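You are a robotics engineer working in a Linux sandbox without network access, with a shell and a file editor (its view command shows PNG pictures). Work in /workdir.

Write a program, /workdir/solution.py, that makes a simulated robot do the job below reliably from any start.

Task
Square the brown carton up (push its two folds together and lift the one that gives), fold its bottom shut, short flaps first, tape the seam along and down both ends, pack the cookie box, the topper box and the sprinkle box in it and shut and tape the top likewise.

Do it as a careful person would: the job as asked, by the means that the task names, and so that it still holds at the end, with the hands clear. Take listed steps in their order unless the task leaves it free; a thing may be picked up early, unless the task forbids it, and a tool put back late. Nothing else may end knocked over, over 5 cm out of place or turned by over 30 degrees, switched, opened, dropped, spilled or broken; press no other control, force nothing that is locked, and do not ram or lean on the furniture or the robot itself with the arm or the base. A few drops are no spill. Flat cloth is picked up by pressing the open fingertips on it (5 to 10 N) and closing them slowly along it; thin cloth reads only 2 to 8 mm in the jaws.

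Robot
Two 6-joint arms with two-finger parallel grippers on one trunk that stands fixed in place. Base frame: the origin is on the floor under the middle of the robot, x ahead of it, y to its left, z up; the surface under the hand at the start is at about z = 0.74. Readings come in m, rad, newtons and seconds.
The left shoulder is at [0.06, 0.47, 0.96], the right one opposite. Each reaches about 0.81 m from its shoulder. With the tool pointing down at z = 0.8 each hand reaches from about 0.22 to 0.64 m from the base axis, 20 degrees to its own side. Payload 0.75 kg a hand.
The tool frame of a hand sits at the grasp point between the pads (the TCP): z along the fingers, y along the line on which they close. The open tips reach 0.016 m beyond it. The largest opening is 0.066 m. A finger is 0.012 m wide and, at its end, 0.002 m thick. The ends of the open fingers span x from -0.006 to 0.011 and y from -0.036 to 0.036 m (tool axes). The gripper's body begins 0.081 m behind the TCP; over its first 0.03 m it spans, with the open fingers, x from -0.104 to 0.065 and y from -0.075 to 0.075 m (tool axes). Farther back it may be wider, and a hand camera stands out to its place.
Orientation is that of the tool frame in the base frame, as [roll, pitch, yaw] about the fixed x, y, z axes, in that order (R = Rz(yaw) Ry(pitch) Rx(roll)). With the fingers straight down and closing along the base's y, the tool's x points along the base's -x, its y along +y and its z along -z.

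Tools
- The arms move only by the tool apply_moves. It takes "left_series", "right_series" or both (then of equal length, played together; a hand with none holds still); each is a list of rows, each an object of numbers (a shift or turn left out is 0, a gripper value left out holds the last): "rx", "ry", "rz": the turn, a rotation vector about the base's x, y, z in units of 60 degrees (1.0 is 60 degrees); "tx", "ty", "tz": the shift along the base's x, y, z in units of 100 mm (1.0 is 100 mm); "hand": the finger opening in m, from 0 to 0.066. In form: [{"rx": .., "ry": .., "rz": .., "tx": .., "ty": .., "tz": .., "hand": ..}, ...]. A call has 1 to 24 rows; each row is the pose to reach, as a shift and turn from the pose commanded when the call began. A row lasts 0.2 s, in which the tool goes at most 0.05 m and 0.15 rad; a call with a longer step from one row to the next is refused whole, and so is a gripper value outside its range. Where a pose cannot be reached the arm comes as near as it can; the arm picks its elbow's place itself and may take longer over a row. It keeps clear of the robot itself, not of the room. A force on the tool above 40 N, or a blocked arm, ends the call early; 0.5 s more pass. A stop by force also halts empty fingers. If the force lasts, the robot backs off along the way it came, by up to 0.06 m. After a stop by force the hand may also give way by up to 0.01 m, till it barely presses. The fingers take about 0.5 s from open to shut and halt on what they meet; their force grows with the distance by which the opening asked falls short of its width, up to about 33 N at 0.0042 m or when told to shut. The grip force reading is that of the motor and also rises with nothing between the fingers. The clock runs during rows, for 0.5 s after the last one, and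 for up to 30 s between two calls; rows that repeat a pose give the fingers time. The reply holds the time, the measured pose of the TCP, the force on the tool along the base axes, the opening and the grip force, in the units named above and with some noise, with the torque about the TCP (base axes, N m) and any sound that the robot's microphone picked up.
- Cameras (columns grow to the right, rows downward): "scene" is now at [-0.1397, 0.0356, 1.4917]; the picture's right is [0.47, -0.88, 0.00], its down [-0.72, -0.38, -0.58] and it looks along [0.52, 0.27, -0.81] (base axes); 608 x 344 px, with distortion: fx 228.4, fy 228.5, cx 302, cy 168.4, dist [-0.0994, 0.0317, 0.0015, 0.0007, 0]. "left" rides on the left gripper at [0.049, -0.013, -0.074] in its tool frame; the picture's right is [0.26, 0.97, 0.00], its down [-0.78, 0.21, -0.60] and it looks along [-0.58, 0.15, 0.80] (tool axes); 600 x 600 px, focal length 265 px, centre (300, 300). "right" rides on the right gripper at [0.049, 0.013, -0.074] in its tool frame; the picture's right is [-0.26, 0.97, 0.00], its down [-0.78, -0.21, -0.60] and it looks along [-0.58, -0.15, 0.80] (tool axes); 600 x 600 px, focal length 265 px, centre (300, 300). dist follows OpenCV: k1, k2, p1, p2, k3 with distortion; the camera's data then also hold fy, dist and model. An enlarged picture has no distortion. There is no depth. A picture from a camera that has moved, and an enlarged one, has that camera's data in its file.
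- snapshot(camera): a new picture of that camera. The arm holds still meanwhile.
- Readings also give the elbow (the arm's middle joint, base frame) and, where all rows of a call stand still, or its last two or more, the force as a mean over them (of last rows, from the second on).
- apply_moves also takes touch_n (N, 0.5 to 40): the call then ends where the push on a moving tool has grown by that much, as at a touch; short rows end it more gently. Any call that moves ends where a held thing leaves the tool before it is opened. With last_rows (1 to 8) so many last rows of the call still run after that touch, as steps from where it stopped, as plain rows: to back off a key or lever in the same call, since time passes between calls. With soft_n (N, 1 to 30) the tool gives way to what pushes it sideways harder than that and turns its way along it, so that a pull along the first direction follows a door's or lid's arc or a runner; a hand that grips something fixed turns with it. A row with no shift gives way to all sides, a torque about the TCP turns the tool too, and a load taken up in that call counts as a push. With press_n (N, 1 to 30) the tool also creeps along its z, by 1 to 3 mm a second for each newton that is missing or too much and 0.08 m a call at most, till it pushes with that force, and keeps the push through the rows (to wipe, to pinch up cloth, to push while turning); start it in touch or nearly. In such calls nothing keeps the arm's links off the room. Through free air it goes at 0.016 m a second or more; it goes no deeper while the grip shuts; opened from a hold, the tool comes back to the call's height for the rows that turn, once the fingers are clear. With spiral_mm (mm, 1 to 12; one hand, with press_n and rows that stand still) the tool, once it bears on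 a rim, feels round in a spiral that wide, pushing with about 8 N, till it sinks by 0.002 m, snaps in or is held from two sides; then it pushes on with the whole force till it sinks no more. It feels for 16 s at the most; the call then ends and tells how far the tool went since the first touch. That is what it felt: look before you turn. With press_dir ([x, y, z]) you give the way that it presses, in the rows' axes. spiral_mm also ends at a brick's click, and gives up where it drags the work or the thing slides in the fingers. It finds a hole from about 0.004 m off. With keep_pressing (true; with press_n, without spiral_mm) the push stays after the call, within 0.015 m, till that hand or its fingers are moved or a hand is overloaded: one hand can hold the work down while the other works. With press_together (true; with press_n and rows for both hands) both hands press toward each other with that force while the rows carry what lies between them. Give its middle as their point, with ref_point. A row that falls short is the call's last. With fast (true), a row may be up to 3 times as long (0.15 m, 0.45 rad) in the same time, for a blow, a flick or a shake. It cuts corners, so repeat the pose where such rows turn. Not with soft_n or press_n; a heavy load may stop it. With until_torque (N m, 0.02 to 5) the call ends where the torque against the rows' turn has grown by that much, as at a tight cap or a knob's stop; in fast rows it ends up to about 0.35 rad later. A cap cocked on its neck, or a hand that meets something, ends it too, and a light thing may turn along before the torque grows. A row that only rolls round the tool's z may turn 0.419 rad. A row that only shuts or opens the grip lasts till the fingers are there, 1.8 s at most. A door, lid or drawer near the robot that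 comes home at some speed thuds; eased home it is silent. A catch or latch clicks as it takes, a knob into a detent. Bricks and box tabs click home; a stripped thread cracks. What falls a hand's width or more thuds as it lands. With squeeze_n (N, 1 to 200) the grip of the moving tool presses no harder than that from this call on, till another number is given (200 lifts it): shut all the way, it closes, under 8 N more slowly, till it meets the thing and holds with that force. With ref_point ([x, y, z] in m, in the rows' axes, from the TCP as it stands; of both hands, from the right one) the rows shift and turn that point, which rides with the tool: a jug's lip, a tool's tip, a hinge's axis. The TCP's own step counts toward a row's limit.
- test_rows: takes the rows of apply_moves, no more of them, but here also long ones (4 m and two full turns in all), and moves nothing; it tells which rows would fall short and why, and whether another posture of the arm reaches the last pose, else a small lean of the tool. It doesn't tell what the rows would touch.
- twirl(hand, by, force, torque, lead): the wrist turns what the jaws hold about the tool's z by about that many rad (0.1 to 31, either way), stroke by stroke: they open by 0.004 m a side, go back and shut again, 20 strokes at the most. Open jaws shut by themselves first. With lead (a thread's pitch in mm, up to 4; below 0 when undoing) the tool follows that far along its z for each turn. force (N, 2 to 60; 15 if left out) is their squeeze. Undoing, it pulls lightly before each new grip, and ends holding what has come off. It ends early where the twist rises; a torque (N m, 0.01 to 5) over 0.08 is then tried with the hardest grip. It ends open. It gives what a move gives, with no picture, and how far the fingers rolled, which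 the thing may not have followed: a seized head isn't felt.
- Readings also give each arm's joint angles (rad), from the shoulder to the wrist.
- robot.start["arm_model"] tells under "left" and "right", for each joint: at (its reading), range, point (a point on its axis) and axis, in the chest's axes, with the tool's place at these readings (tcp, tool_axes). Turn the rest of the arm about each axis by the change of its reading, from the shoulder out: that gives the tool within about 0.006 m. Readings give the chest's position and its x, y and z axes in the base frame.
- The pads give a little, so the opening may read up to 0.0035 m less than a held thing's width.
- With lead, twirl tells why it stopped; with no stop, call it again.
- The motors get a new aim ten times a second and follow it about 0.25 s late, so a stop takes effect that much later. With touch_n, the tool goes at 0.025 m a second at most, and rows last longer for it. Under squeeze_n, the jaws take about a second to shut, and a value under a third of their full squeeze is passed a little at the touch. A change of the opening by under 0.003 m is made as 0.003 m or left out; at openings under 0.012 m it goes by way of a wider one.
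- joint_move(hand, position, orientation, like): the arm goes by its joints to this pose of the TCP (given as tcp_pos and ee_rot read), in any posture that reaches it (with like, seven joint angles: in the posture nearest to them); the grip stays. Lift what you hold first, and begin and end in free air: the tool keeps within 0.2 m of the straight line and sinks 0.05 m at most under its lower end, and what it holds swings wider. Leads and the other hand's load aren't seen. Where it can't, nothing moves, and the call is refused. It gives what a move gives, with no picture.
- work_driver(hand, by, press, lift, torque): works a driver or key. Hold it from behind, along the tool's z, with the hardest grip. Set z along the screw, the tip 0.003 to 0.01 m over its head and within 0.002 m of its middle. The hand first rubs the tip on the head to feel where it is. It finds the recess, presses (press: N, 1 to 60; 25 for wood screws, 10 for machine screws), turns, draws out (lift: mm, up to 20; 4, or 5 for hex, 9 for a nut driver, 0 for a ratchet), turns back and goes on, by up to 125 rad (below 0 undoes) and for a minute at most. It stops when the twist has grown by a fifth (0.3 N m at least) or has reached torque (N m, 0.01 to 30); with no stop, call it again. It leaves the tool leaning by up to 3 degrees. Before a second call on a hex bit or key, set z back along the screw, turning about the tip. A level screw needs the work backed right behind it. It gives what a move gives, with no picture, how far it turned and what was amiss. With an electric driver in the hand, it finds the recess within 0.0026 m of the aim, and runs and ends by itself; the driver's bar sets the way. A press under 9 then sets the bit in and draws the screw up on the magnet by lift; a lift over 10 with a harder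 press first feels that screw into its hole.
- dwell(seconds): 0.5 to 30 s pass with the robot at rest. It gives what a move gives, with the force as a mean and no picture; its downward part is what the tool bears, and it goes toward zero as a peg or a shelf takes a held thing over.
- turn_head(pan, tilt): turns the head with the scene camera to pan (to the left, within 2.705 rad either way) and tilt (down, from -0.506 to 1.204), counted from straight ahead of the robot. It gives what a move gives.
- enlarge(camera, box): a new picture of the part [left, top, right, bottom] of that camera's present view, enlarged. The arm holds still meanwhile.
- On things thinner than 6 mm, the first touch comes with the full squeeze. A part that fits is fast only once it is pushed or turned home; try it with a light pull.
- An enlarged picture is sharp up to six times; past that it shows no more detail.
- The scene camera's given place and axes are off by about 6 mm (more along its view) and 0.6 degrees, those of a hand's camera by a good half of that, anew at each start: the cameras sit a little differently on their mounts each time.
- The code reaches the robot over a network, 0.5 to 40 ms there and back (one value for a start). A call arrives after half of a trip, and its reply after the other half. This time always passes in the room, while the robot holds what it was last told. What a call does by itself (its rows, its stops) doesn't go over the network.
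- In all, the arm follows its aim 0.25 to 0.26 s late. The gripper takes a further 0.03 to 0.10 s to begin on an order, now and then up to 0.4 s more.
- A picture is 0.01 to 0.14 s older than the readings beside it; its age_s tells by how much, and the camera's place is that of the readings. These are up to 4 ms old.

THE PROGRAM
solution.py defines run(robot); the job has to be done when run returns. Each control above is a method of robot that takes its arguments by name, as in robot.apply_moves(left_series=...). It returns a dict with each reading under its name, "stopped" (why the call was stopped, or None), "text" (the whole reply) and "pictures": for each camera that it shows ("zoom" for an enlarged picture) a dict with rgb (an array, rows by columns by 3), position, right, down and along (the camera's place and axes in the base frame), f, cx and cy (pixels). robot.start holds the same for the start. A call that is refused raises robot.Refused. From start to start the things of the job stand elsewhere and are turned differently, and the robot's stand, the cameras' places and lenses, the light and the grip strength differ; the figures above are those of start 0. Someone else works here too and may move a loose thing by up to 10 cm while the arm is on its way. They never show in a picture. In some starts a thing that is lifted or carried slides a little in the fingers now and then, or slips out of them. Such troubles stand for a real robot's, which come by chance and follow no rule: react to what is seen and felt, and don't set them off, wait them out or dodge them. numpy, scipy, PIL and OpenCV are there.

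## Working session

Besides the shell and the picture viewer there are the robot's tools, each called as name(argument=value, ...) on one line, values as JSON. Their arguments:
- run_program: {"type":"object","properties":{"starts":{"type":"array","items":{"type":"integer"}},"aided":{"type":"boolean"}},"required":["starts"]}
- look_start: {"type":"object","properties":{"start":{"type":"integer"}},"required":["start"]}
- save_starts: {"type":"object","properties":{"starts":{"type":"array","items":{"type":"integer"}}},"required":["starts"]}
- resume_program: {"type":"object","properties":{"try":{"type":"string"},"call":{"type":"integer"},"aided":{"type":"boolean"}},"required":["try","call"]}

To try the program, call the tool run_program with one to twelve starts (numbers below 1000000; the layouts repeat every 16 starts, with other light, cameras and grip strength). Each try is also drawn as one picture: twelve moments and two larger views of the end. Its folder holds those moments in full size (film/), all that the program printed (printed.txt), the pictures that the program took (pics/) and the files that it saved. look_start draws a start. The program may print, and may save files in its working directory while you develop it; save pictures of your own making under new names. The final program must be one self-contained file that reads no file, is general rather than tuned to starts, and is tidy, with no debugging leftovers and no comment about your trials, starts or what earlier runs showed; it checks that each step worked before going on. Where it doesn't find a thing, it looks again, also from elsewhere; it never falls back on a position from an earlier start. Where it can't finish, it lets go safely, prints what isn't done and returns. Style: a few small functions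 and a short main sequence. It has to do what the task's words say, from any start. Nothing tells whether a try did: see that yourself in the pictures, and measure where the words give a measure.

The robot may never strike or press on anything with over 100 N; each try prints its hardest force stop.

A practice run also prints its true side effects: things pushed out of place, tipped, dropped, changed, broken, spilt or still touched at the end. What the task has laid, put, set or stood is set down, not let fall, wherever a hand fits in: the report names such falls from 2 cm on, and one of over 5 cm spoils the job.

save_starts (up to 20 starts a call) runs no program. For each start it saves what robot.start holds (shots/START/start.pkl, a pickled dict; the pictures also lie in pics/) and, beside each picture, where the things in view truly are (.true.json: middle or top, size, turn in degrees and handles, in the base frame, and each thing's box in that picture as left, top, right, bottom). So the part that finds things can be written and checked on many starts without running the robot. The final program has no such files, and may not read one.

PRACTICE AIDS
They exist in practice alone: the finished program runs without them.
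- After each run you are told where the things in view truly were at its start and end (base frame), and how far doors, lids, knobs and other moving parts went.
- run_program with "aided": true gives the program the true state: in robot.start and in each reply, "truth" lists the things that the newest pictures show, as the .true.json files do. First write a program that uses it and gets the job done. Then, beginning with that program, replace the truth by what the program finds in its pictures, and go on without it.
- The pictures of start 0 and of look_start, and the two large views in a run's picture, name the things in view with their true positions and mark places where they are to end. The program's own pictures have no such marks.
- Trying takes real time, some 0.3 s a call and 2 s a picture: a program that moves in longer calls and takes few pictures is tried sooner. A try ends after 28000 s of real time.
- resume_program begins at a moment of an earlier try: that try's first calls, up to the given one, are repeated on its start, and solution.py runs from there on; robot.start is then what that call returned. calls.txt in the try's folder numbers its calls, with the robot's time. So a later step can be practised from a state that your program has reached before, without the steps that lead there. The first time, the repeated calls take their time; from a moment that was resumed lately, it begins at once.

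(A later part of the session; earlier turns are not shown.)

run_program(starts=[22,24,39,44,29,46,47,42,34,49,55,59], aided=true)

```text
start 22: the program ran to its end; ended at 656 s after 396 calls; force stops 0; side effects: none; picture: runs/069_start22/film.png
truly, at the start (base frame, m): cookie box middle [0.72, 0.322, 0.759], turned -143.0 degrees; brown carton inside top [0.422, 0.075, 0.818], turned -98.0 degrees; topper box middle [0.686, 0.15, 0.757], turned 50.0 degrees; sprinkle box middle [0.633, -0.189, 0.758], turned 139.0 degrees; brown carton left bottom flap middle [0.387, 0.115, 0.748], turned to 0.0 degrees (shut 90.0, open 0.0); brown carton front bottom flap middle [0.378, 0.081, 0.742], turned to 0.0 degrees (shut 90.0, open 0.0); brown carton left wall middle [0.468, 0.104, 0.748], turned to 2.0 degrees (shut 90.0, open 0.0); brown carton back bottom flap middle [0.358, -0.067, 0.751], turned to 0.0 degrees (shut 90.0, open 0.0); brown carton back wall middle [0.443, -0.079, 0.751], turned to 178.0 degrees (shut 90.0, open 0.0); brown carton left top flap middle [0.55, 0.093, 0.748], turned to 0.0 degrees (shut 90.0, open 0.0); brown carton front top flap middle [0.549, 0.058, 0.742], turned to 0.0 degrees (shut 90.0, open 0.0); brown carton back top flap middle [0.529, -0.091, 0.751], turned to 0.0 degrees (shut 90.0, open 0.0); red tape gun middle [0.532, -0.335, 0.769], turned 8.0 degrees
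truly, at the end (base frame, m): brown carton middle [0.446, -0.101, 0.79], turned 136.0 degrees; cookie box middle [0.465, -0.004, 0.766], turned 46.0 degrees; brown carton inside top [0.5, -0.047, 0.748], turned 136.0 degrees; topper box middle [0.514, -0.057, 0.763], turned -136.0 degrees; small dropper bottle middle [0.408, -0.529, 0.773], turned -115.0 degrees; small dropper bottle middle [0.448, -0.571, 0.773], turned -90.0 degrees; small dropper bottle middle [0.408, -0.613, 0.773], turned -65.0 degrees; red tape gun middle [0.535, -0.348, 0.769], turned 6.0 degrees; small dropper bottle middle [0.448, -0.655, 0.773], turned -115.0 degrees; small dropper bottle middle [0.408, -0.697, 0.773], turned -90.0 degrees; brown carton front top flap middle [0.473, -0.074, 0.838], turned to 89.9 degrees (shut 90.0, open 0.0); colour holder middle [0.518, -0.655, 0.753], turned -90.0 degrees; brown carton left top flap middle [0.553, -0.098, 0.834], turned to 90.7 degrees (shut 90.0, open 0.0)
truly, parts that move: brown carton left bottom flap turns from 90 (shut) to 0 (open) degrees: 0 at the start, -1.2 to 155.3 on the way, 89.7 at the end; brown carton front bottom flap turns from 90 (shut) to 0 (open) degrees: 0 at the start, -1.1 to 90.5 on the way, 90 at the end; brown carton left wall turns from 90 (shut) to 0 (open) degrees: 2 at the start, 2 to 135 on the way, 90.3 at the end; brown carton back bottom flap turns from 90 (shut) to 0 (open) degrees: 0 at the start, 0 to 90.6 on the way, 90 at the end; brown carton back wall turns from 90 (shut) to 0 (open) degrees: 178 at the start, 45 to 178 on the way, 89.7 at the end; brown carton left top flap turns from 90 (shut) to 0 (open) degrees: 0 at the start, 0 to 150.8 on the way, 90.7 at the end; brown carton front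 top flap turns from 90 (shut) to 0 (open) degrees: 0 at the start, -94.9 to 90.4 on the way, 89.9 at the end; brown carton back top flap turns from 90 (shut) to 0 (open) degrees: 0 at the start, -80.8 to 90.3 on the way, 90.3 at the end
Trouble: the carton did not open
stop before end call 396 rt 2405

start 24: the program ran to its end; ended at 1095 s after 684 calls; force stops 0; side effects: none; picture: runs/069_start24/film.png
truly, at the start (base frame, m): cookie box middle [0.437, 0.342, 0.759], turned 0.0 degrees; brown carton inside top [0.381, 0.14, 0.818], turned -90.0 degrees; topper box middle [0.613, 0.227, 0.757], turned -118.0 degrees; sprinkle box middle [0.621, -0.114, 0.758], turned -77.0 degrees; brown carton back bottom flap middle [0.337, -0.01, 0.751], turned to 0.0 degrees (shut 90.0, open 0.0); brown carton back wall middle [0.423, -0.01, 0.751], turned to 178.0 degrees (shut 90.0, open 0.0); brown carton back top flap middle [0.509, -0.01, 0.751], turned to 0.0 degrees (shut 90.0, open 0.0); brown carton front bottom flap middle [0.337, 0.14, 0.742], turned to 0.0 degrees (shut 90.0, open 0.0); brown carton left bottom flap middle [0.34, 0.175, 0.748], turned to 0.0 degrees (shut 90.0, open 0.0); brown carton left wall middle [0.423, 0.175, 0.748], turned to 2.0 degrees (shut 90.0, open 0.0); brown carton left top flap middle [0.505, 0.175, 0.748], turned to 0.0 degrees (shut 90.0, open 0.0); red tape gun middle [0.452, -0.321, 0.769], turned 10.0 degrees
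truly, at the end (base frame, m): brown carton middle [0.456, -0.104, 0.79], turned 137.0 degrees; cookie box middle [0.472, -0.01, 0.766], turned -133.0 degrees; brown carton inside top [0.508, -0.048, 0.748], turned 137.0 degrees; topper box middle [0.525, -0.058, 0.763], turned 46.0 degrees; small dropper bottle middle [0.358, -0.529, 0.773], turned -115.0 degrees; red tape gun middle [0.456, -0.33, 0.769], turned 8.0 degrees; small dropper bottle middle [0.398, -0.571, 0.773], turned -90.0 degrees; small dropper bottle middle [0.358, -0.613, 0.773], turned -65.0 degrees; small dropper bottle middle [0.398, -0.655, 0.773], turned -115.0 degrees; small dropper bottle middle [0.358, -0.697, 0.773], turned -90.0 degrees; colour holder middle [0.468, -0.655, 0.753], turned -90.0 degrees; brown carton front top flap middle [0.481, -0.076, 0.838], turned to 90.0 degrees (shut 90.0, open 0.0); small dropper bottle middle [0.398, -0.739, 0.773], turned -65.0 degrees; brown carton left top flap middle [0.564, -0.098, 0.834], turned to 90.7 degrees (shut 90.0, open 0.0)
truly, parts that move: brown carton back bottom flap turns from 90 (shut) to 0 (open) degrees: 0 at the start, 0 to 90.5 on the way, 90 at the end; brown carton back wall turns from 90 (shut) to 0 (open) degrees: 178 at the start, 45 to 178 on the way, 88.5 at the end; brown carton back top flap turns from 90 (shut) to 0 (open) degrees: 0 at the start, -81.8 to 90.3 on the way, 90.3 at the end; brown carton front bottom flap turns from 90 (shut) to 0 (open) degrees: 0 at the start, -0.9 to 90.5 on the way, 90 at the end; brown carton left bottom flap turns from 90 (shut) to 0 (open) degrees: 0 at the start, 0 to 155.2 on the way, 89.7 at the end; brown carton left wall turns from 90 (shut) to 0 (open) degrees: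 2 at the start, 2 to 135 on the way, 91.5 at the end; brown carton left top flap turns from 90 (shut) to 0 (open) degrees: 0 at the start, 0 to 150.9 on the way, 90.7 at the end; brown carton front top flap turns from 90 (shut) to 0 (open) degrees: 0 at the start, -91.6 to 90.4 on the way, 90 at the end
Not done: the tape does not look whole on the near end
Not done: the tape does not look whole on the near end
stop before end call 684 rt 3721

start 39: the program ran to its end; ended at 563 s after 316 calls; force stops 0; side effects: none; picture: runs/069_start39/film.png
truly, at the start (base frame, m): brown carton middle [0.419, 0.026, 0.742], turned -107.0 degrees; cookie box middle [0.391, 0.32, 0.759], turned -148.0 degrees; brown carton inside top [0.379, 0.038, 0.818], turned -107.0 degrees; topper box middle [0.512, 0.263, 0.757], turned 104.0 degrees; sprinkle box middle [0.634, -0.058, 0.758], turned -57.0 degrees; brown carton back wall middle [0.375, -0.118, 0.751], turned to 178.0 degrees (shut 90.0, open 0.0); brown carton back bottom flap middle [0.293, -0.092, 0.751], turned to 0.0 degrees (shut 90.0, open 0.0); brown carton back top flap middle [0.458, -0.143, 0.751], turned to 0.0 degrees (shut 90.0, open 0.0); brown carton front bottom flap middle [0.337, 0.051, 0.742], turned to 0.0 degrees (shut 90.0, open 0.0); brown carton left wall middle [0.43, 0.059, 0.748], turned to 2.0 degrees (shut 90.0, open 0.0); brown carton left bottom flap middle [0.351, 0.083, 0.748], turned to 0.0 degrees (shut 90.0, open 0.0); brown carton front top flap middle [0.502, 0.0, 0.742], turned to 0.0 degrees (shut 90.0, open 0.0); brown carton left top flap middle [0.508, 0.035, 0.748], turned to 0.0 degrees (shut 90.0, open 0.0); red tape gun middle [0.545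, -0.271, 0.769], turned 27.0 degrees
truly, at the end (base frame, m): brown carton middle [0.268, -0.073, 0.79], turned 115.0 degrees; cookie box middle [0.316, 0.008, 0.766], turned 25.0 degrees; brown carton inside top [0.337, -0.04, 0.748], turned 115.0 degrees; topper box middle [0.348, -0.054, 0.763], turned 24.0 degrees; sprinkle box middle [0.329, -0.216, 0.758], turned -81.0 degrees; small dropper bottle middle [0.358, -0.529, 0.773], turned -115.0 degrees; brown carton left top flap middle [0.384, -0.138, 0.872], turned to 7.1 degrees (shut 90.0, open 0.0); small dropper bottle middle [0.398, -0.571, 0.773], turned -90.0 degrees; small dropper bottle middle [0.358, -0.613, 0.773], turned -65.0 degrees; brown carton left wall middle [0.386, -0.143, 0.79], turned to 91.0 degrees (shut 90.0, open 0.0); brown carton front top flap middle [0.24, -0.086, 0.86], turned to -55.3 degrees (shut 90.0, open 0.0); brown carton right top flap middle [0.291, 0.059, 0.872], turned to 1.2 degrees (shut 90.0, open 0.0); small dropper bottle middle [0.398, -0.655, 0.773], turned -115.0 degrees; small dropper bottle middle [0.358, -0.697, 0.773], turned -90.0 degrees; red tape gun middle [0.553, -0.262, 0.769], turned 22.0 degrees; colour holder middle [0.468, -0.655, 0.753], turned -90.0 degrees
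truly, parts that move: brown carton back wall turns from 90 (shut) to 0 (open) degrees: 178 at the start, 45 to 178 on the way, 89 at the end; brown carton back bottom flap turns from 90 (shut) to 0 (open) degrees: 0 at the start, -1.5 to 90.5 on the way, 90.1 at the end; brown carton back top flap turns from 90 (shut) to 0 (open) degrees: 0 at the start, -80.1 to 1.4 on the way, -44 at the end; brown carton front bottom flap turns from 90 (shut) to 0 (open) degrees: 0 at the start, -1.3 to 90.4 on the way, 90.1 at the end; brown carton left wall turns from 90 (shut) to 0 (open) degrees: 2 at the start, 2 to 135 on the way, 91 at the end; brown carton left bottom flap turns from 90 (shut) to 0 (open) degrees: 0 at the start, -1.6 to 154.1 on the way, 89.8 at the end; brown carton front top flap turns from 90 (shut) to 0 (open) degrees: 0 at the start, -98.6 to 4.5 on the way, -55.3 at the end; brown carton left top flap turns from 90 (shut) to 0 (open) degrees: 0 at the start, 0 to 15.1 on the way, 7.1 at the end
Trouble: a finger meets the top of the sprinkle box
Trouble: a hand does not reach its place
Trouble: a hand does not reach its place
Trouble: a hand does not reach its place
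Trouble: a hand does not reach its place
FAILED sprinkle Trouble('gave up') ['g:9'] rt 1724

start 44: the program ran to its end; ended at 809 s after 474 calls; force stops 0; side effects: none; picture: runs/069_start44/film.png
truly, at the start (base frame, m): brown carton middle [0.479, 0.144, 0.742], turned -118.0 degrees; cookie box middle [0.378, 0.411, 0.759], turned -59.0 degrees; brown carton inside top [0.441, 0.164, 0.818], turned -118.0 degrees; topper box middle [0.621, 0.362, 0.757], turned -39.0 degrees; sprinkle box middle [0.548, -0.12, 0.758], turned 45.0 degrees; brown carton back bottom flap middle [0.333, 0.051, 0.751], turned to 0.0 degrees (shut 90.0, open 0.0); brown carton back wall middle [0.409, 0.011, 0.751], turned to 178.0 degrees (shut 90.0, open 0.0); brown carton back top flap middle [0.486, -0.028, 0.751], turned to 0.0 degrees (shut 90.0, open 0.0); brown carton left bottom flap middle [0.422, 0.214, 0.748], turned to 0.0 degrees (shut 90.0, open 0.0); brown carton front bottom flap middle [0.402, 0.184, 0.742], turned to 0.0 degrees (shut 90.0, open 0.0); brown carton left wall middle [0.495, 0.175, 0.748], turned to 2.0 degrees (shut 90.0, open 0.0); brown carton left top flap middle [0.568, 0.137, 0.748], turned to 0.0 degrees (shut 90.0, open 0.0); brown carton front top flap middle [0.555, 0.104, 0.742], turned to 0.0 degrees (shut 90.0, open 0.0); red tape gun middle [0.438, -0.314, 0.769], turned 18.0 degrees
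truly, at the end (base frame, m): brown carton middle [0.457, -0.107, 0.79], turned 138.0 degrees; cookie box middle [0.475, -0.012, 0.766], turned -131.0 degrees; topper box middle [0.53, -0.058, 0.763], turned -132.0 degrees; small dropper bottle middle [0.358, -0.529, 0.773], turned -115.0 degrees; small dropper bottle middle [0.398, -0.571, 0.773], turned -90.0 degrees; red tape gun middle [0.445, -0.316, 0.769], turned 14.0 degrees; small dropper bottle middle [0.358, -0.613, 0.773], turned -65.0 degrees; small dropper bottle middle [0.398, -0.655, 0.773], turned -115.0 degrees; small dropper bottle middle [0.358, -0.697, 0.773], turned -90.0 degrees; colour holder middle [0.468, -0.655, 0.753], turned -90.0 degrees; brown carton front top flap middle [0.482, -0.078, 0.838], turned to 90.1 degrees (shut 90.0, open 0.0); small dropper bottle middle [0.398, -0.739, 0.773], turned -65.0 degrees
truly, parts that move: brown carton back bottom flap turns from 90 (shut) to 0 (open) degrees: 0 at the start, 0 to 90.6 on the way, 90 at the end; brown carton back wall turns from 90 (shut) to 0 (open) degrees: 178 at the start, 45 to 178 on the way, 90 at the end; brown carton back top flap turns from 90 (shut) to 0 (open) degrees: 0 at the start, -81.4 to 90.3 on the way, 90.3 at the end; brown carton left bottom flap turns from 90 (shut) to 0 (open) degrees: 0 at the start, -0.9 to 155.6 on the way, 89.7 at the end; brown carton front bottom flap turns from 90 (shut) to 0 (open) degrees: 0 at the start, -2.2 to 90.5 on the way, 90 at the end; brown carton left wall turns from 90 (shut) to 0 (open) degrees: 2 at the start, 2 to 135 on the way, 90 at the end; brown carton left top flap turns from 90 (shut) to 0 (open) degrees: 0 at the start, 0 to 141.9 on the way, 90 at the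 end; brown carton front top flap turns from 90 (shut) to 0 (open) degrees: 0 at the start, -91.5 to 90.3 on the way, 90.1 at the end
Trouble: a hand does not reach its place
Trouble: stopped in row 22 (right hand): the held thing left the tool; the commanded pose is now the measured 
Trouble: a hand does not reach its place
Trouble: stopped in row 1 (right hand): the held thing left the tool; the commanded pose is now the measured o
stop before end call 474 rt 2847

start 29: the program ran to its end; ended at 562 s after 325 calls; force stops 2, the hardest at 58 N; side effects: none; picture: runs/069_start29/film.png
truly, at the start (base frame, m): brown carton middle [0.324, 0.243, 0.742], turned -80.0 degrees; cookie box middle [0.449, 0.414, 0.759], turned 170.0 degrees; brown carton inside top [0.282, 0.236, 0.818], turned -80.0 degrees; topper box middle [0.596, 0.278, 0.757], turned 12.0 degrees; sprinkle box middle [0.572, -0.066, 0.758], turned -8.0 degrees; brown carton back bottom flap middle [0.265, 0.08, 0.751], turned to 0.0 degrees (shut 90.0, open 0.0); brown carton back wall middle [0.35, 0.096, 0.751], turned to 178.0 degrees (shut 90.0, open 0.0); brown carton left top flap middle [0.399, 0.292, 0.748], turned to 0.0 degrees (shut 90.0, open 0.0); brown carton left wall middle [0.317, 0.278, 0.748], turned to 2.0 degrees (shut 90.0, open 0.0); brown carton back top flap middle [0.435, 0.111, 0.751], turned to 0.0 degrees (shut 90.0, open 0.0); brown carton front top flap middle [0.409, 0.258, 0.742], turned to 0.0 degrees (shut 90.0, open 0.0); brown carton left bottom flap middle [0.236, 0.263, 0.748], turned to 0.0 degrees (shut 90.0, open 0.0); brown carton front bottom flap middle [0.239, 0.228, 0.742], turned to 0.0 degrees (shut 90.0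, open 0.0); red tape gun middle [0.412, -0.208, 0.769], turned 0.0 degrees
truly, at the end (base frame, m): brown carton middle [0.341, -0.034, 0.79], turned 158.0 degrees; cookie box middle [0.311, 0.06, 0.766], turned 65.0 degrees; brown carton inside top [0.371, 0.037, 0.748], turned 158.0 degrees; topper box middle [0.385, 0.034, 0.762], turned -112.0 degrees; small dropper bottle middle [0.308, -0.429, 0.773], turned -115.0 degrees; small dropper bottle middle [0.348, -0.471, 0.773], turned -90.0 degrees; small dropper bottle middle [0.308, -0.513, 0.773], turned -65.0 degrees; small dropper bottle middle [0.348, -0.555, 0.773], turned -115.0 degrees; small dropper bottle middle [0.308, -0.597, 0.773], turned -90.0 degrees; brown carton back top flap middle [0.409, 0.133, 0.866], turned to -43.1 degrees (shut 90.0, open 0.0); colour holder middle [0.418, -0.555, 0.753], turned -90.0 degrees; red tape gun middle [0.419, -0.217, 0.769], turned -4.0 degrees; small dropper bottle middle [0.348, -0.639, 0.773], turned -65.0 degrees; brown carton right top flap middle [0.296, 0.068, 0.855], turned to 56.7 degrees (shut 90.0, open 0.0); brown carton front top flap middle [0.332, -0.056, 0.868], turned to -38.0 degrees (shut 90.0, open 0.0); small dropper bottle middle [0.308, -0.681, 0.773], turned -115.0 degrees
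truly, parts that move: brown carton back bottom flap turns from 90 (shut) to 0 (open) degrees: 0 at the start, -1.5 to 90.5 on the way, 89.9 at the end; brown carton back wall turns from 90 (shut) to 0 (open) degrees: 178 at the start, 45 to 178 on the way, 90.7 at the end; brown carton left top flap turns from 90 (shut) to 0 (open) degrees: 0 at the start, 0 to 152.8 on the way, 91.7 at the end; brown carton left wall turns from 90 (shut) to 0 (open) degrees: 2 at the start, 2 to 135 on the way, 89.3 at the end; brown carton back top flap turns from 90 (shut) to 0 (open) degrees: 0 at the start, -79.3 to 4.3 on the way, -43.1 at the end; brown carton front top flap turns from 90 (shut) to 0 (open) degrees: 0 at the start, -87.7 to 2.4 on the way, -38 at the end; brown carton left bottom flap turns from 90 (shut) to 0 (open) degrees: 0 at the start, -2.3 to 155.1 on the way, 89.7 at the end; brown carton front bottom flap turns from 90 (shut) to 0 (open) degrees: 0 at the start, -1.6 to 90.5 on the way, 89.9 at the end
Trouble: a hand does not reach its place
Trouble: a hand does not reach its place
Trouble: a hand does not reach its place
Trouble: stopped in row 3 (right hand): the force on the tool passed its limit at 40 N (the readings are from 
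Trouble: stopped in row 3 (left hand): the force on the tool passed its limit at 58 N (the readings are from a
FAILED shut2 Trouble('gave up') ['g:9'] rt 1756

start 46: the program ran to its end; ended at 683 s after 401 calls; force stops 0; side effects: none; picture: runs/069_start46/film.png
truly, at the start (base frame, m): brown carton middle [0.388, 0.118, 0.742], turned -49.0 degrees; cookie box middle [0.324, 0.354, 0.759], turned 106.0 degrees; brown carton inside top [0.356, 0.091, 0.818], turned -49.0 degrees; topper box middle [0.671, 0.388, 0.757], turned -119.0 degrees; sprinkle box middle [0.681, -0.229, 0.758], turned 101.0 degrees; brown carton back bottom flap middle [0.42, -0.052, 0.751], turned to 0.0 degrees (shut 90.0, open 0.0); brown carton front bottom flap middle [0.322, 0.062, 0.742], turned to 0.0 degrees (shut 90.0, open 0.0); brown carton left bottom flap middle [0.302, 0.091, 0.748], turned to 0.0 degrees (shut 90.0, open 0.0); brown carton back wall middle [0.485, 0.005, 0.751], turned to 178.0 degrees (shut 90.0, open 0.0); brown carton left wall middle [0.365, 0.145, 0.748], turned to 2.0 degrees (shut 90.0, open 0.0); brown carton left top flap middle [0.427, 0.198, 0.748], turned to 0.0 degrees (shut 90.0, open 0.0); brown carton back top flap middle [0.551, 0.061, 0.751], turned to 0.0 degrees (shut 90.0, open 0.0); brown carton front top flap middle [0.453, 0.174, 0.742], turned to 0.0 degrees (shut 90.0, open 0.0); red tape gun middle [0.396, -0.309, 0.769], turned 25.0 degrees; carton leaflet middle [0.743, 0.068, 0.873], turned -86.0 degrees
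truly, at the end (base frame, m): brown carton middle [0.446, -0.104, 0.79], turned 137.0 degrees; cookie box middle [0.46, -0.006, 0.766], turned 48.0 degrees; topper box middle [0.511, -0.058, 0.762], turned 47.0 degrees; small dropper bottle middle [0.308, -0.529, 0.773], turned -115.0 degrees; small dropper bottle middle [0.348, -0.571, 0.773], turned -90.0 degrees; red tape gun middle [0.412, -0.311, 0.769], turned 23.0 degrees; small dropper bottle middle [0.308, -0.613, 0.773], turned -65.0 degrees; small dropper bottle middle [0.348, -0.655, 0.773], turned -115.0 degrees; small dropper bottle middle [0.308, -0.697, 0.773], turned -90.0 degrees; colour holder middle [0.418, -0.655, 0.753], turned -90.0 degrees; brown carton front top flap middle [0.472, -0.076, 0.838], turned to 90.1 degrees (shut 90.0, open 0.0); small dropper bottle middle [0.348, -0.739, 0.773], turned -65.0 degrees
truly, parts that move: brown carton back bottom flap turns from 90 (shut) to 0 (open) degrees: 0 at the start, 0 to 90.6 on the way, 90 at the end; brown carton front bottom flap turns from 90 (shut) to 0 (open) degrees: 0 at the start, -0.7 to 90.6 on the way, 90 at the end; brown carton left bottom flap turns from 90 (shut) to 0 (open) degrees: 0 at the start, -1.4 to 155 on the way, 89.7 at the end; brown carton back wall turns from 90 (shut) to 0 (open) degrees: 178 at the start, 45 to 178 on the way, 90 at the end; brown carton left wall turns from 90 (shut) to 0 (open) degrees: 2 at the start, 2 to 135 on the way, 90 at the end; brown carton left top flap turns from 90 (shut) to 0 (open) degrees: 0 at the start, 0 to 151.2 on the way, 90.9 at the end; brown carton back top flap turns from 90 (shut) to 0 (open) degrees: 0 at the start, -81.6 to 90.3 on the way, 90.3 at the end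; brown carton front top flap turns from 90 (shut) to 0 (open) degrees: 0 at the start, -91.9 to 90.4 on the way, 90.1 at the end
Trouble: a finger meets the top of the cookie box
stop before end call 401 rt 2228

start 47: the program ran to its end; ended at 747 s after 435 calls; force stops 0; side effects: none; picture: runs/069_start47/film.png
truly, at the start (base frame, m): brown carton middle [0.444, 0.106, 0.742], turned -83.0 degrees; cookie box middle [0.398, 0.349, 0.759], turned 34.0 degrees; brown carton inside top [0.402, 0.101, 0.818], turned -83.0 degrees; topper box middle [0.6, 0.415, 0.757], turned 54.0 degrees; sprinkle box middle [0.659, -0.224, 0.758], turned 99.0 degrees; brown carton left bottom flap middle [0.357, 0.131, 0.748], turned to 0.0 degrees (shut 90.0, open 0.0); brown carton left wall middle [0.439, 0.141, 0.748], turned to 2.0 degrees (shut 90.0, open 0.0); brown carton back bottom flap middle [0.376, -0.053, 0.751], turned to 0.0 degrees (shut 90.0, open 0.0); brown carton front bottom flap middle [0.358, 0.095, 0.742], turned to 0.0 degrees (shut 90.0, open 0.0); brown carton left top flap middle [0.521, 0.151, 0.748], turned to 0.0 degrees (shut 90.0, open 0.0); brown carton back wall middle [0.462, -0.043, 0.751], turned to 178.0 degrees (shut 90.0, open 0.0); brown carton front top flap middle [0.529, 0.117, 0.742], turned to 0.0 degrees (shut 90.0, open 0.0); brown carton back top flap middle [0.548, -0.032, 0.751], turned to 0.0 degrees (shut 90.0, open 0.0); red tape gun middle [0.451, -0.331, 0.769], turned 11.0 degrees
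truly, at the end (base frame, m): brown carton middle [0.449, -0.095, 0.79], turned 140.0 degrees; cookie box middle [0.465, -0.002, 0.766], turned -129.0 degrees; topper box middle [0.519, -0.049, 0.763], turned -131.0 degrees; small dropper bottle middle [0.358, -0.529, 0.773], turned -115.0 degrees; red tape gun middle [0.452, -0.337, 0.769], turned 9.0 degrees; small dropper bottle middle [0.398, -0.571, 0.773], turned -90.0 degrees; small dropper bottle middle [0.358, -0.613, 0.773], turned -65.0 degrees; small dropper bottle middle [0.398, -0.655, 0.773], turned -115.0 degrees; small dropper bottle middle [0.358, -0.697, 0.773], turned -90.0 degrees; colour holder middle [0.468, -0.655, 0.753], turned -90.0 degrees; brown carton front top flap middle [0.473, -0.066, 0.839], turned to 89.3 degrees (shut 90.0, open 0.0); small dropper bottle middle [0.398, -0.739, 0.773], turned -65.0 degrees
truly, parts that move: brown carton left bottom flap turns from 90 (shut) to 0 (open) degrees: 0 at the start, -1.5 to 155.4 on the way, 89.7 at the end; brown carton left wall turns from 90 (shut) to 0 (open) degrees: 2 at the start, 2 to 135 on the way, 91.6 at the end; brown carton back bottom flap turns from 90 (shut) to 0 (open) degrees: 0 at the start, 0 to 90.5 on the way, 90 at the end; brown carton front bottom flap turns from 90 (shut) to 0 (open) degrees: 0 at the start, -1.1 to 90.4 on the way, 90 at the end; brown carton left top flap turns from 90 (shut) to 0 (open) degrees: 0 at the start, 0 to 149.6 on the way, 90 at the end; brown carton back wall turns from 90 (shut) to 0 (open) degrees: 178 at the start, 45 to 178 on the way, 88.4 at the end; brown carton front top flap turns from 90 (shut) to 0 (open) degrees: 0 at the start, -93.3 to 90.3 on the way, 89.3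 at the end; brown carton back top flap turns from 90 (shut) to 0 (open) degrees: 0 at the start, -80.4 to 90.3 on the way, 90.3 at the end
Trouble: stopped in row 18 (right hand): the held thing left the tool; the commanded pose is now the measured 
Trouble: a hand does not reach its place
stop before end call 435 rt 2536

start 42: the program ran to its end; ended at 818 s after 507 calls; force stops 0; side effects: none; picture: runs/069_start42/film.png
truly, at the start (base frame, m): brown carton middle [0.392, 0.167, 0.742], turned 1.0 degrees; cookie box middle [0.548, 0.383, 0.759], turned -126.0 degrees; brown carton inside top [0.392, 0.125, 0.818], turned 1.0 degrees; topper box middle [0.391, 0.394, 0.757], turned -60.0 degrees; sprinkle box middle [0.55, -0.141, 0.758], turned 77.0 degrees; brown carton left bottom flap middle [0.357, 0.084, 0.748], turned to 0.0 degrees (shut 90.0, open 0.0); brown carton front bottom flap middle [0.392, 0.081, 0.742], turned to 0.1 degrees (shut 90.0, open 0.0); brown carton left top flap middle [0.356, 0.249, 0.748], turned to 0.0 degrees (shut 90.0, open 0.0); brown carton left wall middle [0.357, 0.167, 0.748], turned to 2.0 degrees (shut 90.0, open 0.0); brown carton front top flap middle [0.391, 0.253, 0.742], turned to 0.0 degrees (shut 90.0, open 0.0); brown carton back top flap middle [0.541, 0.255, 0.751], turned to 0.0 degrees (shut 90.0, open 0.0); brown carton back wall middle [0.542, 0.168, 0.751], turned to 178.0 degrees (shut 90.0, open 0.0); brown carton back bottom flap middle [0.542, 0.082, 0.751], turned to 0.0 degrees (shut 90.0, open 0.0); red tape gun middle [0.445, -0.319, 0.769], turned 0.0 degrees
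truly, at the end (base frame, m): brown carton middle [0.445, -0.093, 0.79], turned 136.0 degrees; cookie box middle [0.468, 0.001, 0.766], turned 46.0 degrees; topper box middle [0.519, -0.05, 0.763], turned -135.0 degrees; small dropper bottle middle [0.358, -0.529, 0.773], turned -115.0 degrees; red tape gun middle [0.45, -0.326, 0.769], turned 0.0 degrees; small dropper bottle middle [0.398, -0.571, 0.773], turned -90.0 degrees; small dropper bottle middle [0.358, -0.613, 0.773], turned -65.0 degrees; small dropper bottle middle [0.398, -0.655, 0.773], turned -115.0 degrees; small dropper bottle middle [0.358, -0.697, 0.773], turned -90.0 degrees; colour holder middle [0.468, -0.655, 0.753], turned -90.0 degrees; brown carton front top flap middle [0.471, -0.066, 0.838], turned to 90.2 degrees (shut 90.0, open 0.0); small dropper bottle middle [0.398, -0.739, 0.773], turned -65.0 degrees
truly, parts that move: brown carton left bottom flap turns from 90 (shut) to 0 (open) degrees: 0 at the start, 0 to 155.4 on the way, 89.7 at the end; brown carton front bottom flap turns from 90 (shut) to 0 (open) degrees: 0.1 at the start, -1.2 to 90.5 on the way, 90 at the end; brown carton left top flap turns from 90 (shut) to 0 (open) degrees: 0 at the start, 0 to 151.4 on the way, 91 at the end; brown carton left wall turns from 90 (shut) to 0 (open) degrees: 2 at the start, 2 to 135 on the way, 90.6 at the end; brown carton front top flap turns from 90 (shut) to 0 (open) degrees: 0 at the start, -94.5 to 90.4 on the way, 90.2 at the end; brown carton back top flap turns from 90 (shut) to 0 (open) degrees: 0 at the start, -80.3 to 90.3 on the way, 90.3 at the end; brown carton back wall turns from 90 (shut) to 0 (open) degrees: 178 at the start, 45 to 178 on the way, 89.4 at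 the end; brown carton back bottom flap turns from 90 (shut) to 0 (open) degrees: 0 at the start, 0 to 90.6 on the way, 90 at the end
stop before end call 507 rt 2594

start 34: the program ran to its end; ended at 670 s after 391 calls; force stops 0; side effects: none; picture: runs/069_start34/film.png
truly, at the start (base frame, m): cookie box middle [0.42, 0.376, 0.759], turned -104.0 degrees; brown carton inside top [0.41, 0.152, 0.818], turned -96.0 degrees; topper box middle [0.707, 0.406, 0.757], turned 92.0 degrees; sprinkle box middle [0.695, -0.282, 0.758], turned 101.0 degrees; brown carton back bottom flap middle [0.35, 0.008, 0.751], turned to 0.0 degrees (shut 90.0, open 0.0); brown carton back wall middle [0.436, -0.002, 0.751], turned to 178.0 degrees (shut 90.0, open 0.0); brown carton back top flap middle [0.521, -0.011, 0.751], turned to 0.0 degrees (shut 90.0, open 0.0); brown carton front bottom flap middle [0.366, 0.157, 0.742], turned to 0.0 degrees (shut 90.0, open 0.0); brown carton left bottom flap middle [0.374, 0.191, 0.748], turned to 0.0 degrees (shut 90.0, open 0.0); brown carton left wall middle [0.456, 0.182, 0.748], turned to 2.0 degrees (shut 90.0, open 0.0); red tape gun middle [0.448, -0.284, 0.769], turned 10.0 degrees; brown carton left top flap middle [0.538, 0.173, 0.748], turned to 0.0 degrees (shut 90.0, open 0.0)
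truly, at the end (base frame, m): brown carton middle [0.445, -0.102, 0.79], turned 137.0 degrees; cookie box middle [0.463, -0.007, 0.766], turned -133.0 degrees; topper box middle [0.514, -0.055, 0.763], turned 47.0 degrees; sprinkle box middle [0.467, -0.02, 0.803], turned 48.0 degrees; small dropper bottle middle [0.358, -0.529, 0.773], turned -115.0 degrees; small dropper bottle middle [0.398, -0.571, 0.773], turned -90.0 degrees; red tape gun middle [0.455, -0.293, 0.769], turned 9.0 degrees; small dropper bottle middle [0.358, -0.613, 0.773], turned -65.0 degrees; small dropper bottle middle [0.398, -0.655, 0.773], turned -115.0 degrees; small dropper bottle middle [0.358, -0.697, 0.773], turned -90.0 degrees; colour holder middle [0.468, -0.655, 0.753], turned -90.0 degrees; brown carton front top flap middle [0.471, -0.074, 0.838], turned to 89.9 degrees (shut 90.0, open 0.0); small dropper bottle middle [0.398, -0.739, 0.773], turned -65.0 degrees; brown carton left top flap middle [0.551, -0.095, 0.833], turned to 91.8 degrees (shut 90.0, open 0.0)
truly, parts that move: brown carton back bottom flap turns from 90 (shut) to 0 (open) degrees: 0 at the start, 0 to 90.6 on the way, 90 at the end; brown carton back wall turns from 90 (shut) to 0 (open) degrees: 178 at the start, 45 to 178 on the way, 89.8 at the end; brown carton back top flap turns from 90 (shut) to 0 (open) degrees: 0 at the start, -80.7 to 90.3 on the way, 90.3 at the end; brown carton front bottom flap turns from 90 (shut) to 0 (open) degrees: 0 at the start, -0.7 to 90.5 on the way, 90 at the end; brown carton left bottom flap turns from 90 (shut) to 0 (open) degrees: 0 at the start, -1.6 to 155.2 on the way, 89.7 at the end; brown carton left wall turns from 90 (shut) to 0 (open) degrees: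 2 at the start, 2 to 135 on the way, 90.2 at the end; brown carton left top flap turns from 90 (shut) to 0 (open) degrees: 0 at the start, 0 to 152.7 on the way, 91.8 at the end; brown carton front top flap turns from 90 (shut) to 0 (open) degrees: 0 at the start, -91.2 to 90.3 on the way, 89.9 at the end
stop before end call 391 rt 2248

start 49: the program ran to its end; ended at 788 s after 462 calls; force stops 0; side effects: none; picture: runs/069_start49/film.png
truly, at the start (base frame, m): brown carton middle [0.411, 0.215, 0.742], turned -117.0 degrees; cookie box middle [0.343, 0.423, 0.759], turned 58.0 degrees; brown carton inside top [0.374, 0.234, 0.818], turned -117.0 degrees; topper box middle [0.607, 0.373, 0.757], turned -74.0 degrees; sprinkle box middle [0.494, -0.097, 0.758], turned 51.0 degrees; brown carton back wall middle [0.343, 0.082, 0.751], turned to 178.0 degrees (shut 90.0, open 0.0); brown carton back bottom flap middle [0.266, 0.121, 0.751], turned to 0.0 degrees (shut 90.0, open 0.0); brown carton back top flap middle [0.42, 0.042, 0.751], turned to 0.0 degrees (shut 90.0, open 0.0); brown carton front bottom flap middle [0.334, 0.254, 0.742], turned to 0.0 degrees (shut 90.0, open 0.0); brown carton left bottom flap middle [0.354, 0.284, 0.748], turned to 0.0 degrees (shut 90.0, open 0.0); brown carton left wall middle [0.427, 0.246, 0.748], turned to 2.0 degrees (shut 90.0, open 0.0); brown carton front top flap middle [0.488, 0.176, 0.742], turned to 0.0 degrees (shut 90.0, open 0.0); brown carton left top flap middle [0.5, 0.209, 0.748], turned to 0.0 degrees (shut 90.0, open 0.0); red tape gun middle [0.466, -0.264, 0.769], turned 9.0 degrees
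truly, at the end (base frame, m): brown carton middle [0.449, -0.102, 0.79], turned 137.0 degrees; cookie box middle [0.466, -0.01, 0.766], turned -133.0 degrees; topper box middle [0.518, -0.06, 0.763], turned -133.0 degrees; small dropper bottle middle [0.308, -0.479, 0.773], turned -115.0 degrees; small dropper bottle middle [0.348, -0.521, 0.773], turned -90.0 degrees; small dropper bottle middle [0.308, -0.563, 0.773], turned -65.0 degrees; small dropper bottle middle [0.348, -0.605, 0.773], turned -115.0 degrees; red tape gun middle [0.47, -0.273, 0.769], turned 9.0 degrees; small dropper bottle middle [0.308, -0.647, 0.773], turned -90.0 degrees; colour holder middle [0.418, -0.605, 0.753], turned -90.0 degrees; small dropper bottle middle [0.348, -0.689, 0.773], turned -65.0 degrees; brown carton front top flap middle [0.475, -0.074, 0.838], turned to 90.2 degrees (shut 90.0, open 0.0); small dropper bottle middle [0.308, -0.731, 0.773], turned -115.0 degrees; brown carton left top flap middle [0.555, -0.096, 0.833], turned to 91.4 degrees (shut 90.0, open 0.0)
truly, parts that move: brown carton back wall turns from 90 (shut) to 0 (open) degrees: 178 at the start, 45 to 178 on the way, 90.2 at the end; brown carton back bottom flap turns from 90 (shut) to 0 (open) degrees: 0 at the start, 0 to 90.7 on the way, 90 at the end; brown carton back top flap turns from 90 (shut) to 0 (open) degrees: 0 at the start, -80.9 to 90.3 on the way, 90.3 at the end; brown carton front bottom flap turns from 90 (shut) to 0 (open) degrees: 0 at the start, -1.3 to 90.6 on the way, 90 at the end; brown carton left bottom flap turns from 90 (shut) to 0 (open) degrees: 0 at the start, -0.6 to 155.5 on the way, 89.7 at the end; brown carton left wall turns from 90 (shut) to 0 (open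) degrees: 2 at the start, 2 to 135 on the way, 89.8 at the end; brown carton front top flap turns from 90 (shut) to 0 (open) degrees: 0 at the start, -90.7 to 90.4 on the way, 90.2 at the end; brown carton left top flap turns from 90 (shut) to 0 (open) degrees: 0 at the start, 0 to 151.9 on the way, 91.4 at the end
stop before end call 462 rt 2570

start 55: the program ran to its end; ended at 207 s after 105 calls; force stops 4, the hardest at 50 N; side effects: none; picture: runs/069_start55/film.png
truly, at the start (base frame, m): brown carton middle [0.419, 0.026, 0.742], turned -107.0 degrees; cookie box middle [0.391, 0.32, 0.759], turned -148.0 degrees; brown carton inside top [0.379, 0.038, 0.818], turned -107.0 degrees; topper box middle [0.512, 0.263, 0.757], turned 104.0 degrees; sprinkle box middle [0.634, -0.058, 0.758], turned -57.0 degrees; brown carton back wall middle [0.375, -0.118, 0.751], turned to 178.0 degrees (shut 90.0, open 0.0); brown carton back bottom flap middle [0.293, -0.092, 0.751], turned to 0.0 degrees (shut 90.0, open 0.0); brown carton left bottom flap middle [0.351, 0.083, 0.748], turned to 0.0 degrees (shut 90.0, open 0.0); brown carton back top flap middle [0.458, -0.143, 0.751], turned to 0.0 degrees (shut 90.0, open 0.0); brown carton left wall middle [0.43, 0.059, 0.748], turned to 2.0 degrees (shut 90.0, open 0.0); brown carton front bottom flap middle [0.337, 0.051, 0.742], turned to 0.0 degrees (shut 90.0, open 0.0); brown carton front top flap middle [0.502, 0.0, 0.742], turned to 0.0 degrees (shut 90.0, open 0.0); brown carton left top flap middle [0.508, 0.035, 0.748], turned to 0.0 degrees (shut 90.0, open 0.0); red tape gun middle [0.545, -0.271, 0.769], turned 27.0 degrees
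truly, at the end (base frame, m): cookie box middle [0.391, 0.32, 0.759], turned -148.0 degrees; brown carton inside top [0.374, 0.038, 0.82], turned -107.0 degrees; topper box middle [0.512, 0.263, 0.757], turned 104.0 degrees; sprinkle box middle [0.634, -0.058, 0.758], turned -57.0 degrees; brown carton back top flap middle [0.454, -0.142, 0.75], turned to 0.3 degrees (shut 90.0, open 0.0); red tape gun middle [0.413, -0.237, 0.792], turned -99.0 degrees; brown carton back wall middle [0.371, -0.117, 0.75], turned to 178.0 degrees (shut 90.0, open 0.0); brown carton back bottom flap middle [0.289, -0.092, 0.75], turned to 0.0 degrees (shut 90.0, open 0.0); brown carton front top flap middle [0.497, 0.002, 0.743], turned to 0.5 degrees (shut 90.0, open 0.0); brown carton left top flap middle [0.504, 0.037, 0.75], turned to -0.1 degrees (shut 90.0, open 0.0); brown carton left wall middle [0.425, 0.061, 0.75], turned to 2.0 degrees (shut 90.0, open 0.0); brown carton front bottom flap middle [0.332, 0.052, 0.743], turned to 0.1 degrees (shut 90.0, open 0.0); brown carton left bottom flap middle [0.346, 0.084, 0.75], turned to 0.1 degrees (shut 90.0, open 0.0); small dropper bottle middle [0.358, -0.529, 0.773], turned -115.0 degrees; small dropper bottle middle [0.398, -0.571, 0.773], turned -90.0 degrees; small dropper bottle middle [0.358, -0.613, 0.773], turned -65.0 degrees
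truly, parts that move: brown carton back wall turns from 90 (shut) to 0 (open) degrees: 178 at the start, 178 to 178 on the way, 178 at the end; brown carton back bottom flap turns from 90 (shut) to 0 (open) degrees: 0 at the start, 0 to 0 on the way, 0 at the end; brown carton left bottom flap turns from 90 (shut) to 0 (open) degrees: 0 at the start, 0 to 0.1 on the way, 0.1 at the end; brown carton back top flap turns from 90 (shut) to 0 (open) degrees: 0 at the start, 0 to 1 on the way, 0.3 at the end; brown carton left wall turns from 90 (shut) to 0 (open) degrees: 2 at the start, 2 to 2 on the way, 2 at the end; brown carton front bottom flap turns from 90 (shut) to 0 (open) degrees: 0 at the start, 0 to 0.2 on the way, 0.1 at the end; brown carton front top flap turns from 90 (shut) to 0 (open) degrees: 0 at the start, 0 to 0.5 on the way, 0.5 at the end; brown carton left top flap turns from 90 (shut) to 0 (open) degrees: 0 at the start, -0.1 to 0 on the way, -0.1 at the end
Trouble: stopped in row 15 (right hand): the held thing left the tool; the commanded pose is now the measured 
Trouble: stopped in row 7 (right hand): the force on the tool passed its limit at 45 N (the readings are from 
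Trouble: stopped in row 7 (right hand): the force on the tool passed its limit at 46 N (the readings are from 
Trouble: stopped in row 7 (right hand): the force on the tool passed its limit at 44 N (the readings are from 
Trouble: stopped in row 7 (right hand): the force on the tool passed its limit at 50 N (the readings are from 
FAILED tidy0 Trouble('x') ['tidy:10'] rt 501

start 59: the program ran to its end; ended at 314 s after 151 calls; force stops 0; side effects: none; picture: runs/069_start59/film.png
truly, at the start (base frame, m): brown carton middle [0.423, 0.14, 0.742], turned -90.0 degrees; cookie box middle [0.619, 0.215, 0.759], turned -132.0 degrees; brown carton inside top [0.381, 0.14, 0.818], turned -90.0 degrees; topper box middle [0.625, 0.426, 0.757], turned 88.0 degrees; sprinkle box middle [0.505, -0.179, 0.758], turned 169.0 degrees; brown carton back bottom flap middle [0.337, -0.01, 0.751], turned to 0.0 degrees (shut 90.0, open 0.0); brown carton back wall middle [0.423, -0.01, 0.751], turned to 178.0 degrees (shut 90.0, open 0.0); brown carton back top flap middle [0.509, -0.01, 0.751], turned to 0.0 degrees (shut 90.0, open 0.0); brown carton front bottom flap middle [0.337, 0.14, 0.742], turned to 0.0 degrees (shut 90.0, open 0.0); brown carton left top flap middle [0.505, 0.175, 0.748], turned to 0.0 degrees (shut 90.0, open 0.0); brown carton left wall middle [0.423, 0.175, 0.748], turned to 2.0 degrees (shut 90.0, open 0.0); brown carton left bottom flap middle [0.341, 0.175, 0.748], turned to 0.0 degrees (shut 90.0, open 0.0); brown carton front top flap middle [0.509, 0.14, 0.742], turned to 0.0 degrees (shut 90.0, open 0.0); red tape gun middle [0.452, -0.321, 0.769], turned 10.0 degrees
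truly, at the end (base frame, m): cookie box middle [0.62, 0.215, 0.759], turned -132.0 degrees; brown carton inside top [0.388, 0.196, 0.818], turned -106.0 degrees; topper box middle [0.625, 0.426, 0.757], turned 88.0 degrees; sprinkle box middle [0.505, -0.179, 0.758], turned 169.0 degrees; small dropper bottle middle [0.358, -0.529, 0.773], turned -115.0 degrees; red tape gun middle [0.45, -0.323, 0.769], turned 10.0 degrees; small dropper bottle middle [0.398, -0.571, 0.773], turned -90.0 degrees; brown carton left bottom flap middle [0.359, 0.24, 0.748], turned to 0.0 degrees (shut 90.0, open 0.0); small dropper bottle middle [0.358, -0.613, 0.773], turned -65.0 degrees; brown carton front bottom flap middle [0.345, 0.208, 0.742], turned to 0.0 degrees (shut 90.0, open 0.0); brown carton left wall middle [0.438, 0.218, 0.748], turned to 2.0 degrees (shut 90.0, open 0.0); small dropper bottle middle [0.398, -0.655, 0.773], turned -115.0 degrees; small dropper bottle middle [0.358, -0.697, 0.773], turned -90.0 degrees; colour holder middle [0.468, -0.655, 0.753], turned -90.0 degrees; brown carton left top flap middle [0.517, 0.195, 0.748], turned to 0.0 degrees (shut 90.0, open 0.0); small dropper bottle middle [0.398, -0.739, 0.773], turned -65.0 degrees
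truly, parts that move: brown carton back bottom flap turns from 90 (shut) to 0 (open) degrees: 0 at the start, 0 to 0 on the way, 0 at the end; brown carton back wall turns from 90 (shut) to 0 (open) degrees: 178 at the start, 178 to 178 on the way, 178 at the end; brown carton back top flap turns from 90 (shut) to 0 (open) degrees: 0 at the start, 0 to 0 on the way, 0 at the end; brown carton front bottom flap turns from 90 (shut) to 0 (open) degrees: 0 at the start, 0 to 0 on the way, 0 at the end; brown carton left top flap turns from 90 (shut) to 0 (open) degrees: 0 at the start, 0 to 0 on the way, 0 at the end; brown carton left wall turns from 90 (shut) to 0 (open) degrees: 2 at the start, 2 to 2 on the way, 2 at the end; brown carton left bottom flap turns from 90 (shut) to 0 (open) degrees: 0 at the start, 0 to 0 on the way, 0 at the end; brown carton front top flap turns from 90 (shut) to 0 (open) degrees: 0 at the start, 0 to 0.1 on the way, 0.1 at the end
stop before end call 151 rt 829
```

```bash
cd /workdir; f(){ sed -E 's/\b(Bb|fb|lb|rb|Bw|lw|rw|fw)(8[89]|9[012]) //g' | cut -c1-${1:-190}; }; echo 39; sed -n '/== splay/,$p' runs/069_start39/log.txt | grep -v 'upright:' | f | sed -n '1,8p;22,50p'; echo 29; sed -n '/== shut2/,$p' runs/069_start29/log.txt | f | head -24
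```

```text
39
== splay call 206 t=346 rt=1148
 see[207] carton upright [372 18] -19 skew0 fl3,-2 q0.97 err[-10 8]0.2
[211 358s] inside: ft-2 lt5 rt1 c=[382 14 790] y-19 t0 l[1 -1 2]w2 r[0 1 -1]w0 
[213 365s] splayed: Bt-80 ft-99 lt5 rt1 c=[377 13 790] y-20 t0 l[4 4 -2]w2 r[3 -2 1]w0 
 see[220] carton upright [377 22] -19 skew-0 fl-45,-54 q0.96 err[-7 4]-0.0
== cookie call 220 t=375 rt=1243
 see[221] carton upright [379 21] -19 skew-0 fl-45,-54 q0.96 err[-6 4]-0.1
 see[224] cookie@left [334 460]-126 q0.77 err[0 -6]-0.0
[250 428s] set down: Bt-44 ft-55 lt5 rt1 c=[384 18 790] y-19 t0 l[-1 0 -2]w50 coo[-54 1 -24] top[17 3 -24] 
 see[254] inside@left 0.052
== sprinkle call 256 t=437 rt=1403
 see[257] carton upright [377 21] -19 skew0 fl-45,-53 q0.92 err[-7 3]0.3
 see[258] sprink [555 -136]89 q0.96 err[-7 -8]-0.7
[260 447s] pressed: Bt-44 ft-55 lt5 c=[384 18 790] y-19 t0 r[-1 0 -9]w0 
[261 452s] drawn: Bt-44 ft-60 lt8 c=[338 -41 790] y-65 t0 r[-8 -3 -7]w0 
 see[264] sprink [325 -208]96 q0.89 err[-8 -3]-3.3
 see[266] sprink@right [326 -207]99 q0.84 err[-9 -1]-0.5
[268 461s] astride: Bt-44 ft-55 lt15 c=[338 -42 790] y-65 t0 r[0 -12 -13]w66 spr[22. 1.9 38.5] 
Trouble: a finger meets the top of the sprinkle box
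[268 461s] trouble: Bt-44 ft-55 lt15 c=[338 -42 790] y-65 t0 r[0 -12 -13]w66 
 see[276] carton upright [331 -33] -65 skew0 fl-55,-40 q0.85 err[-7 9]-0.8
  ?? 277 left wrist 0.599 [0.408 0.022 0.954]
  !! 277 None {'left hand out of reach, approached as far as the arm can': 'row 22 (row 22: the arm is stretched; short by 0.012 m and 0.105 rad)'}
  ?? 278 left wrist 0.607 [ 0.397 -0.003  0.938]
  !! 278 None {'left hand out of reach, approached as far as the arm can': 'row 1 (row 1: the arm is stretched; short by 0.037 m and 0.017 rad)'}
Trouble: a hand does not reach its place
[278 483s] trouble: Bt-44 ft-55 lt7 rt1 c=[338 -41 790] y-65 t0 l[0 0 0]w66 
  ?? 279 left wrist 0.605 [0.414 0.02  0.954]
  ?? 281 left wrist 0.589 [0.398 0.04  0.977]
 see[286] carton upright [331 -34] -66 skew0 fl-46,-54 q0.85 err[-7 8]-0.9
  ?? 287 left wrist 0.600 [0.408 0.022 0.954]
  ?? 288 left wrist 0.608 [ 0.397 -0.004  0.938]
  !! 288 None {'left hand out of reach, approached as far as the arm can': 'row 1 (row 1: the arm is stretched; short by 0.019 m and 0.017 rad)'}
Trouble: a hand does not reach its place
[288 506s] trouble: Bt-44 ft-55 lt7 rt1 c=[338 -41 790] y-65 t0 l[0 0 0]w66 
  ?? 289 left wrist 0.606 [0.405 0.009 0.946]
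  !! 289 None {'left hand out of reach, approached as far as the arm can': 'row 3 (row 3: the arm is stretched; short by 0.003 m and 0.0 rad)'}
29
== shut2 call 278 t=484 rt=1527
 see[279] carton upright [359 29] -23 skew-0 fl-44,-47 q0.91 err[-10 0]-1.3
[279 484s] upright: Bt-44 ft-48 c=[369 29 790] y-22 t0 coo[-63 -2 -24] top[15 2 -27] spr[-45 -9 13] 
[281 497s] short shut: Bt-47 ft-48 lt83 rt83 c=[366 30 790] y-22 t0 l[-1 4 -4]w0 r[-10 6 -5]w0 
[284 508s] far tucked: Bt-51 ft-48 lt153 rt95 c=[367 30 790] y-22 t0 l[5 0 4]w0 r[-1 -5 -7]w0 
[285 510s] far free: Bt-51 ft-48 lt92 rt96 c=[367 30 790] y-22 t0 l[5 0 4]w0 r[0 -1 -6]w0 coo[-63 -2 -24] top[15 3 -28] spr[-45 -9 13] 
  ?? 287 right sing [ 1.015  0.181  2.184  1.599  0.111 -0.141] [ 0.285 -0.065  0.889]
  !! 287 None {'right hand out of reach, approached as far as the arm can': "row 4 (row 4: the arm can't take that pose from this posture; short by 0.005 m and 0.017 rad)"}
  !! 288 None {'right hand out of reach, approached as far as the arm can': "row 1 (row 1: the arm can't take that pose from this posture; short by 0.006 m and 0.07 rad)"}
  !! 289 None {'right hand out of reach, approached as far as the arm can': "row 1 (row 1: the arm can't take that pose from this posture; short by 0.019 m and 0.07 rad)"}
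Trouble: a hand does not reach its place
[289 516s] trouble: Bt-52 ft-27 lt92 rt96 c=[367 30 790] y-22 t0 l[4 1 4]w0 r[0 0 0]w0 
  ?? 291 right sing [1.018 0.121 2.155 0.976 0.131 0.505] [ 0.286 -0.062  0.917]
  !! 291 None {'right hand out of reach, approached as far as the arm can': "row 1 (row 1: the arm can't take that pose from this posture; short by 0.018 m and 0.122 rad)"}
Trouble: a hand does not reach its place
[291 518s] trouble: Bt-44 ft-27 lt92 rt57 c=[368 32 791] y-22 t1 l[-1 3 -3]w0 r[0 0 0]w0 
  ?? 293 right sing [1.02  0.121 2.152 1.136 0.113 0.338] [ 0.289 -0.059  0.922]
 see[297] carton upright [341 54] 62 skew-0 fl-13,3 q0.69
[297 524s] upright: Bt-43 rt56 
 see[298] carton upright [335 53] 66 skew-0 fl-27,2 q0.78
[298 524s] upright: Bt-43 rt56 
  ?? 299 right wrist 0.598 [0.355 0.004 0.979]
  ?? 300 right wrist 0.769 [0.375 0.178 0.897]
  !! 300 None {'right hand out of reach, approached as far as the arm can': 'row 1 (row 1: joint 2 at its end (1 is at the shoulder); short by 0.047 m and 0.017 rad)'}
```

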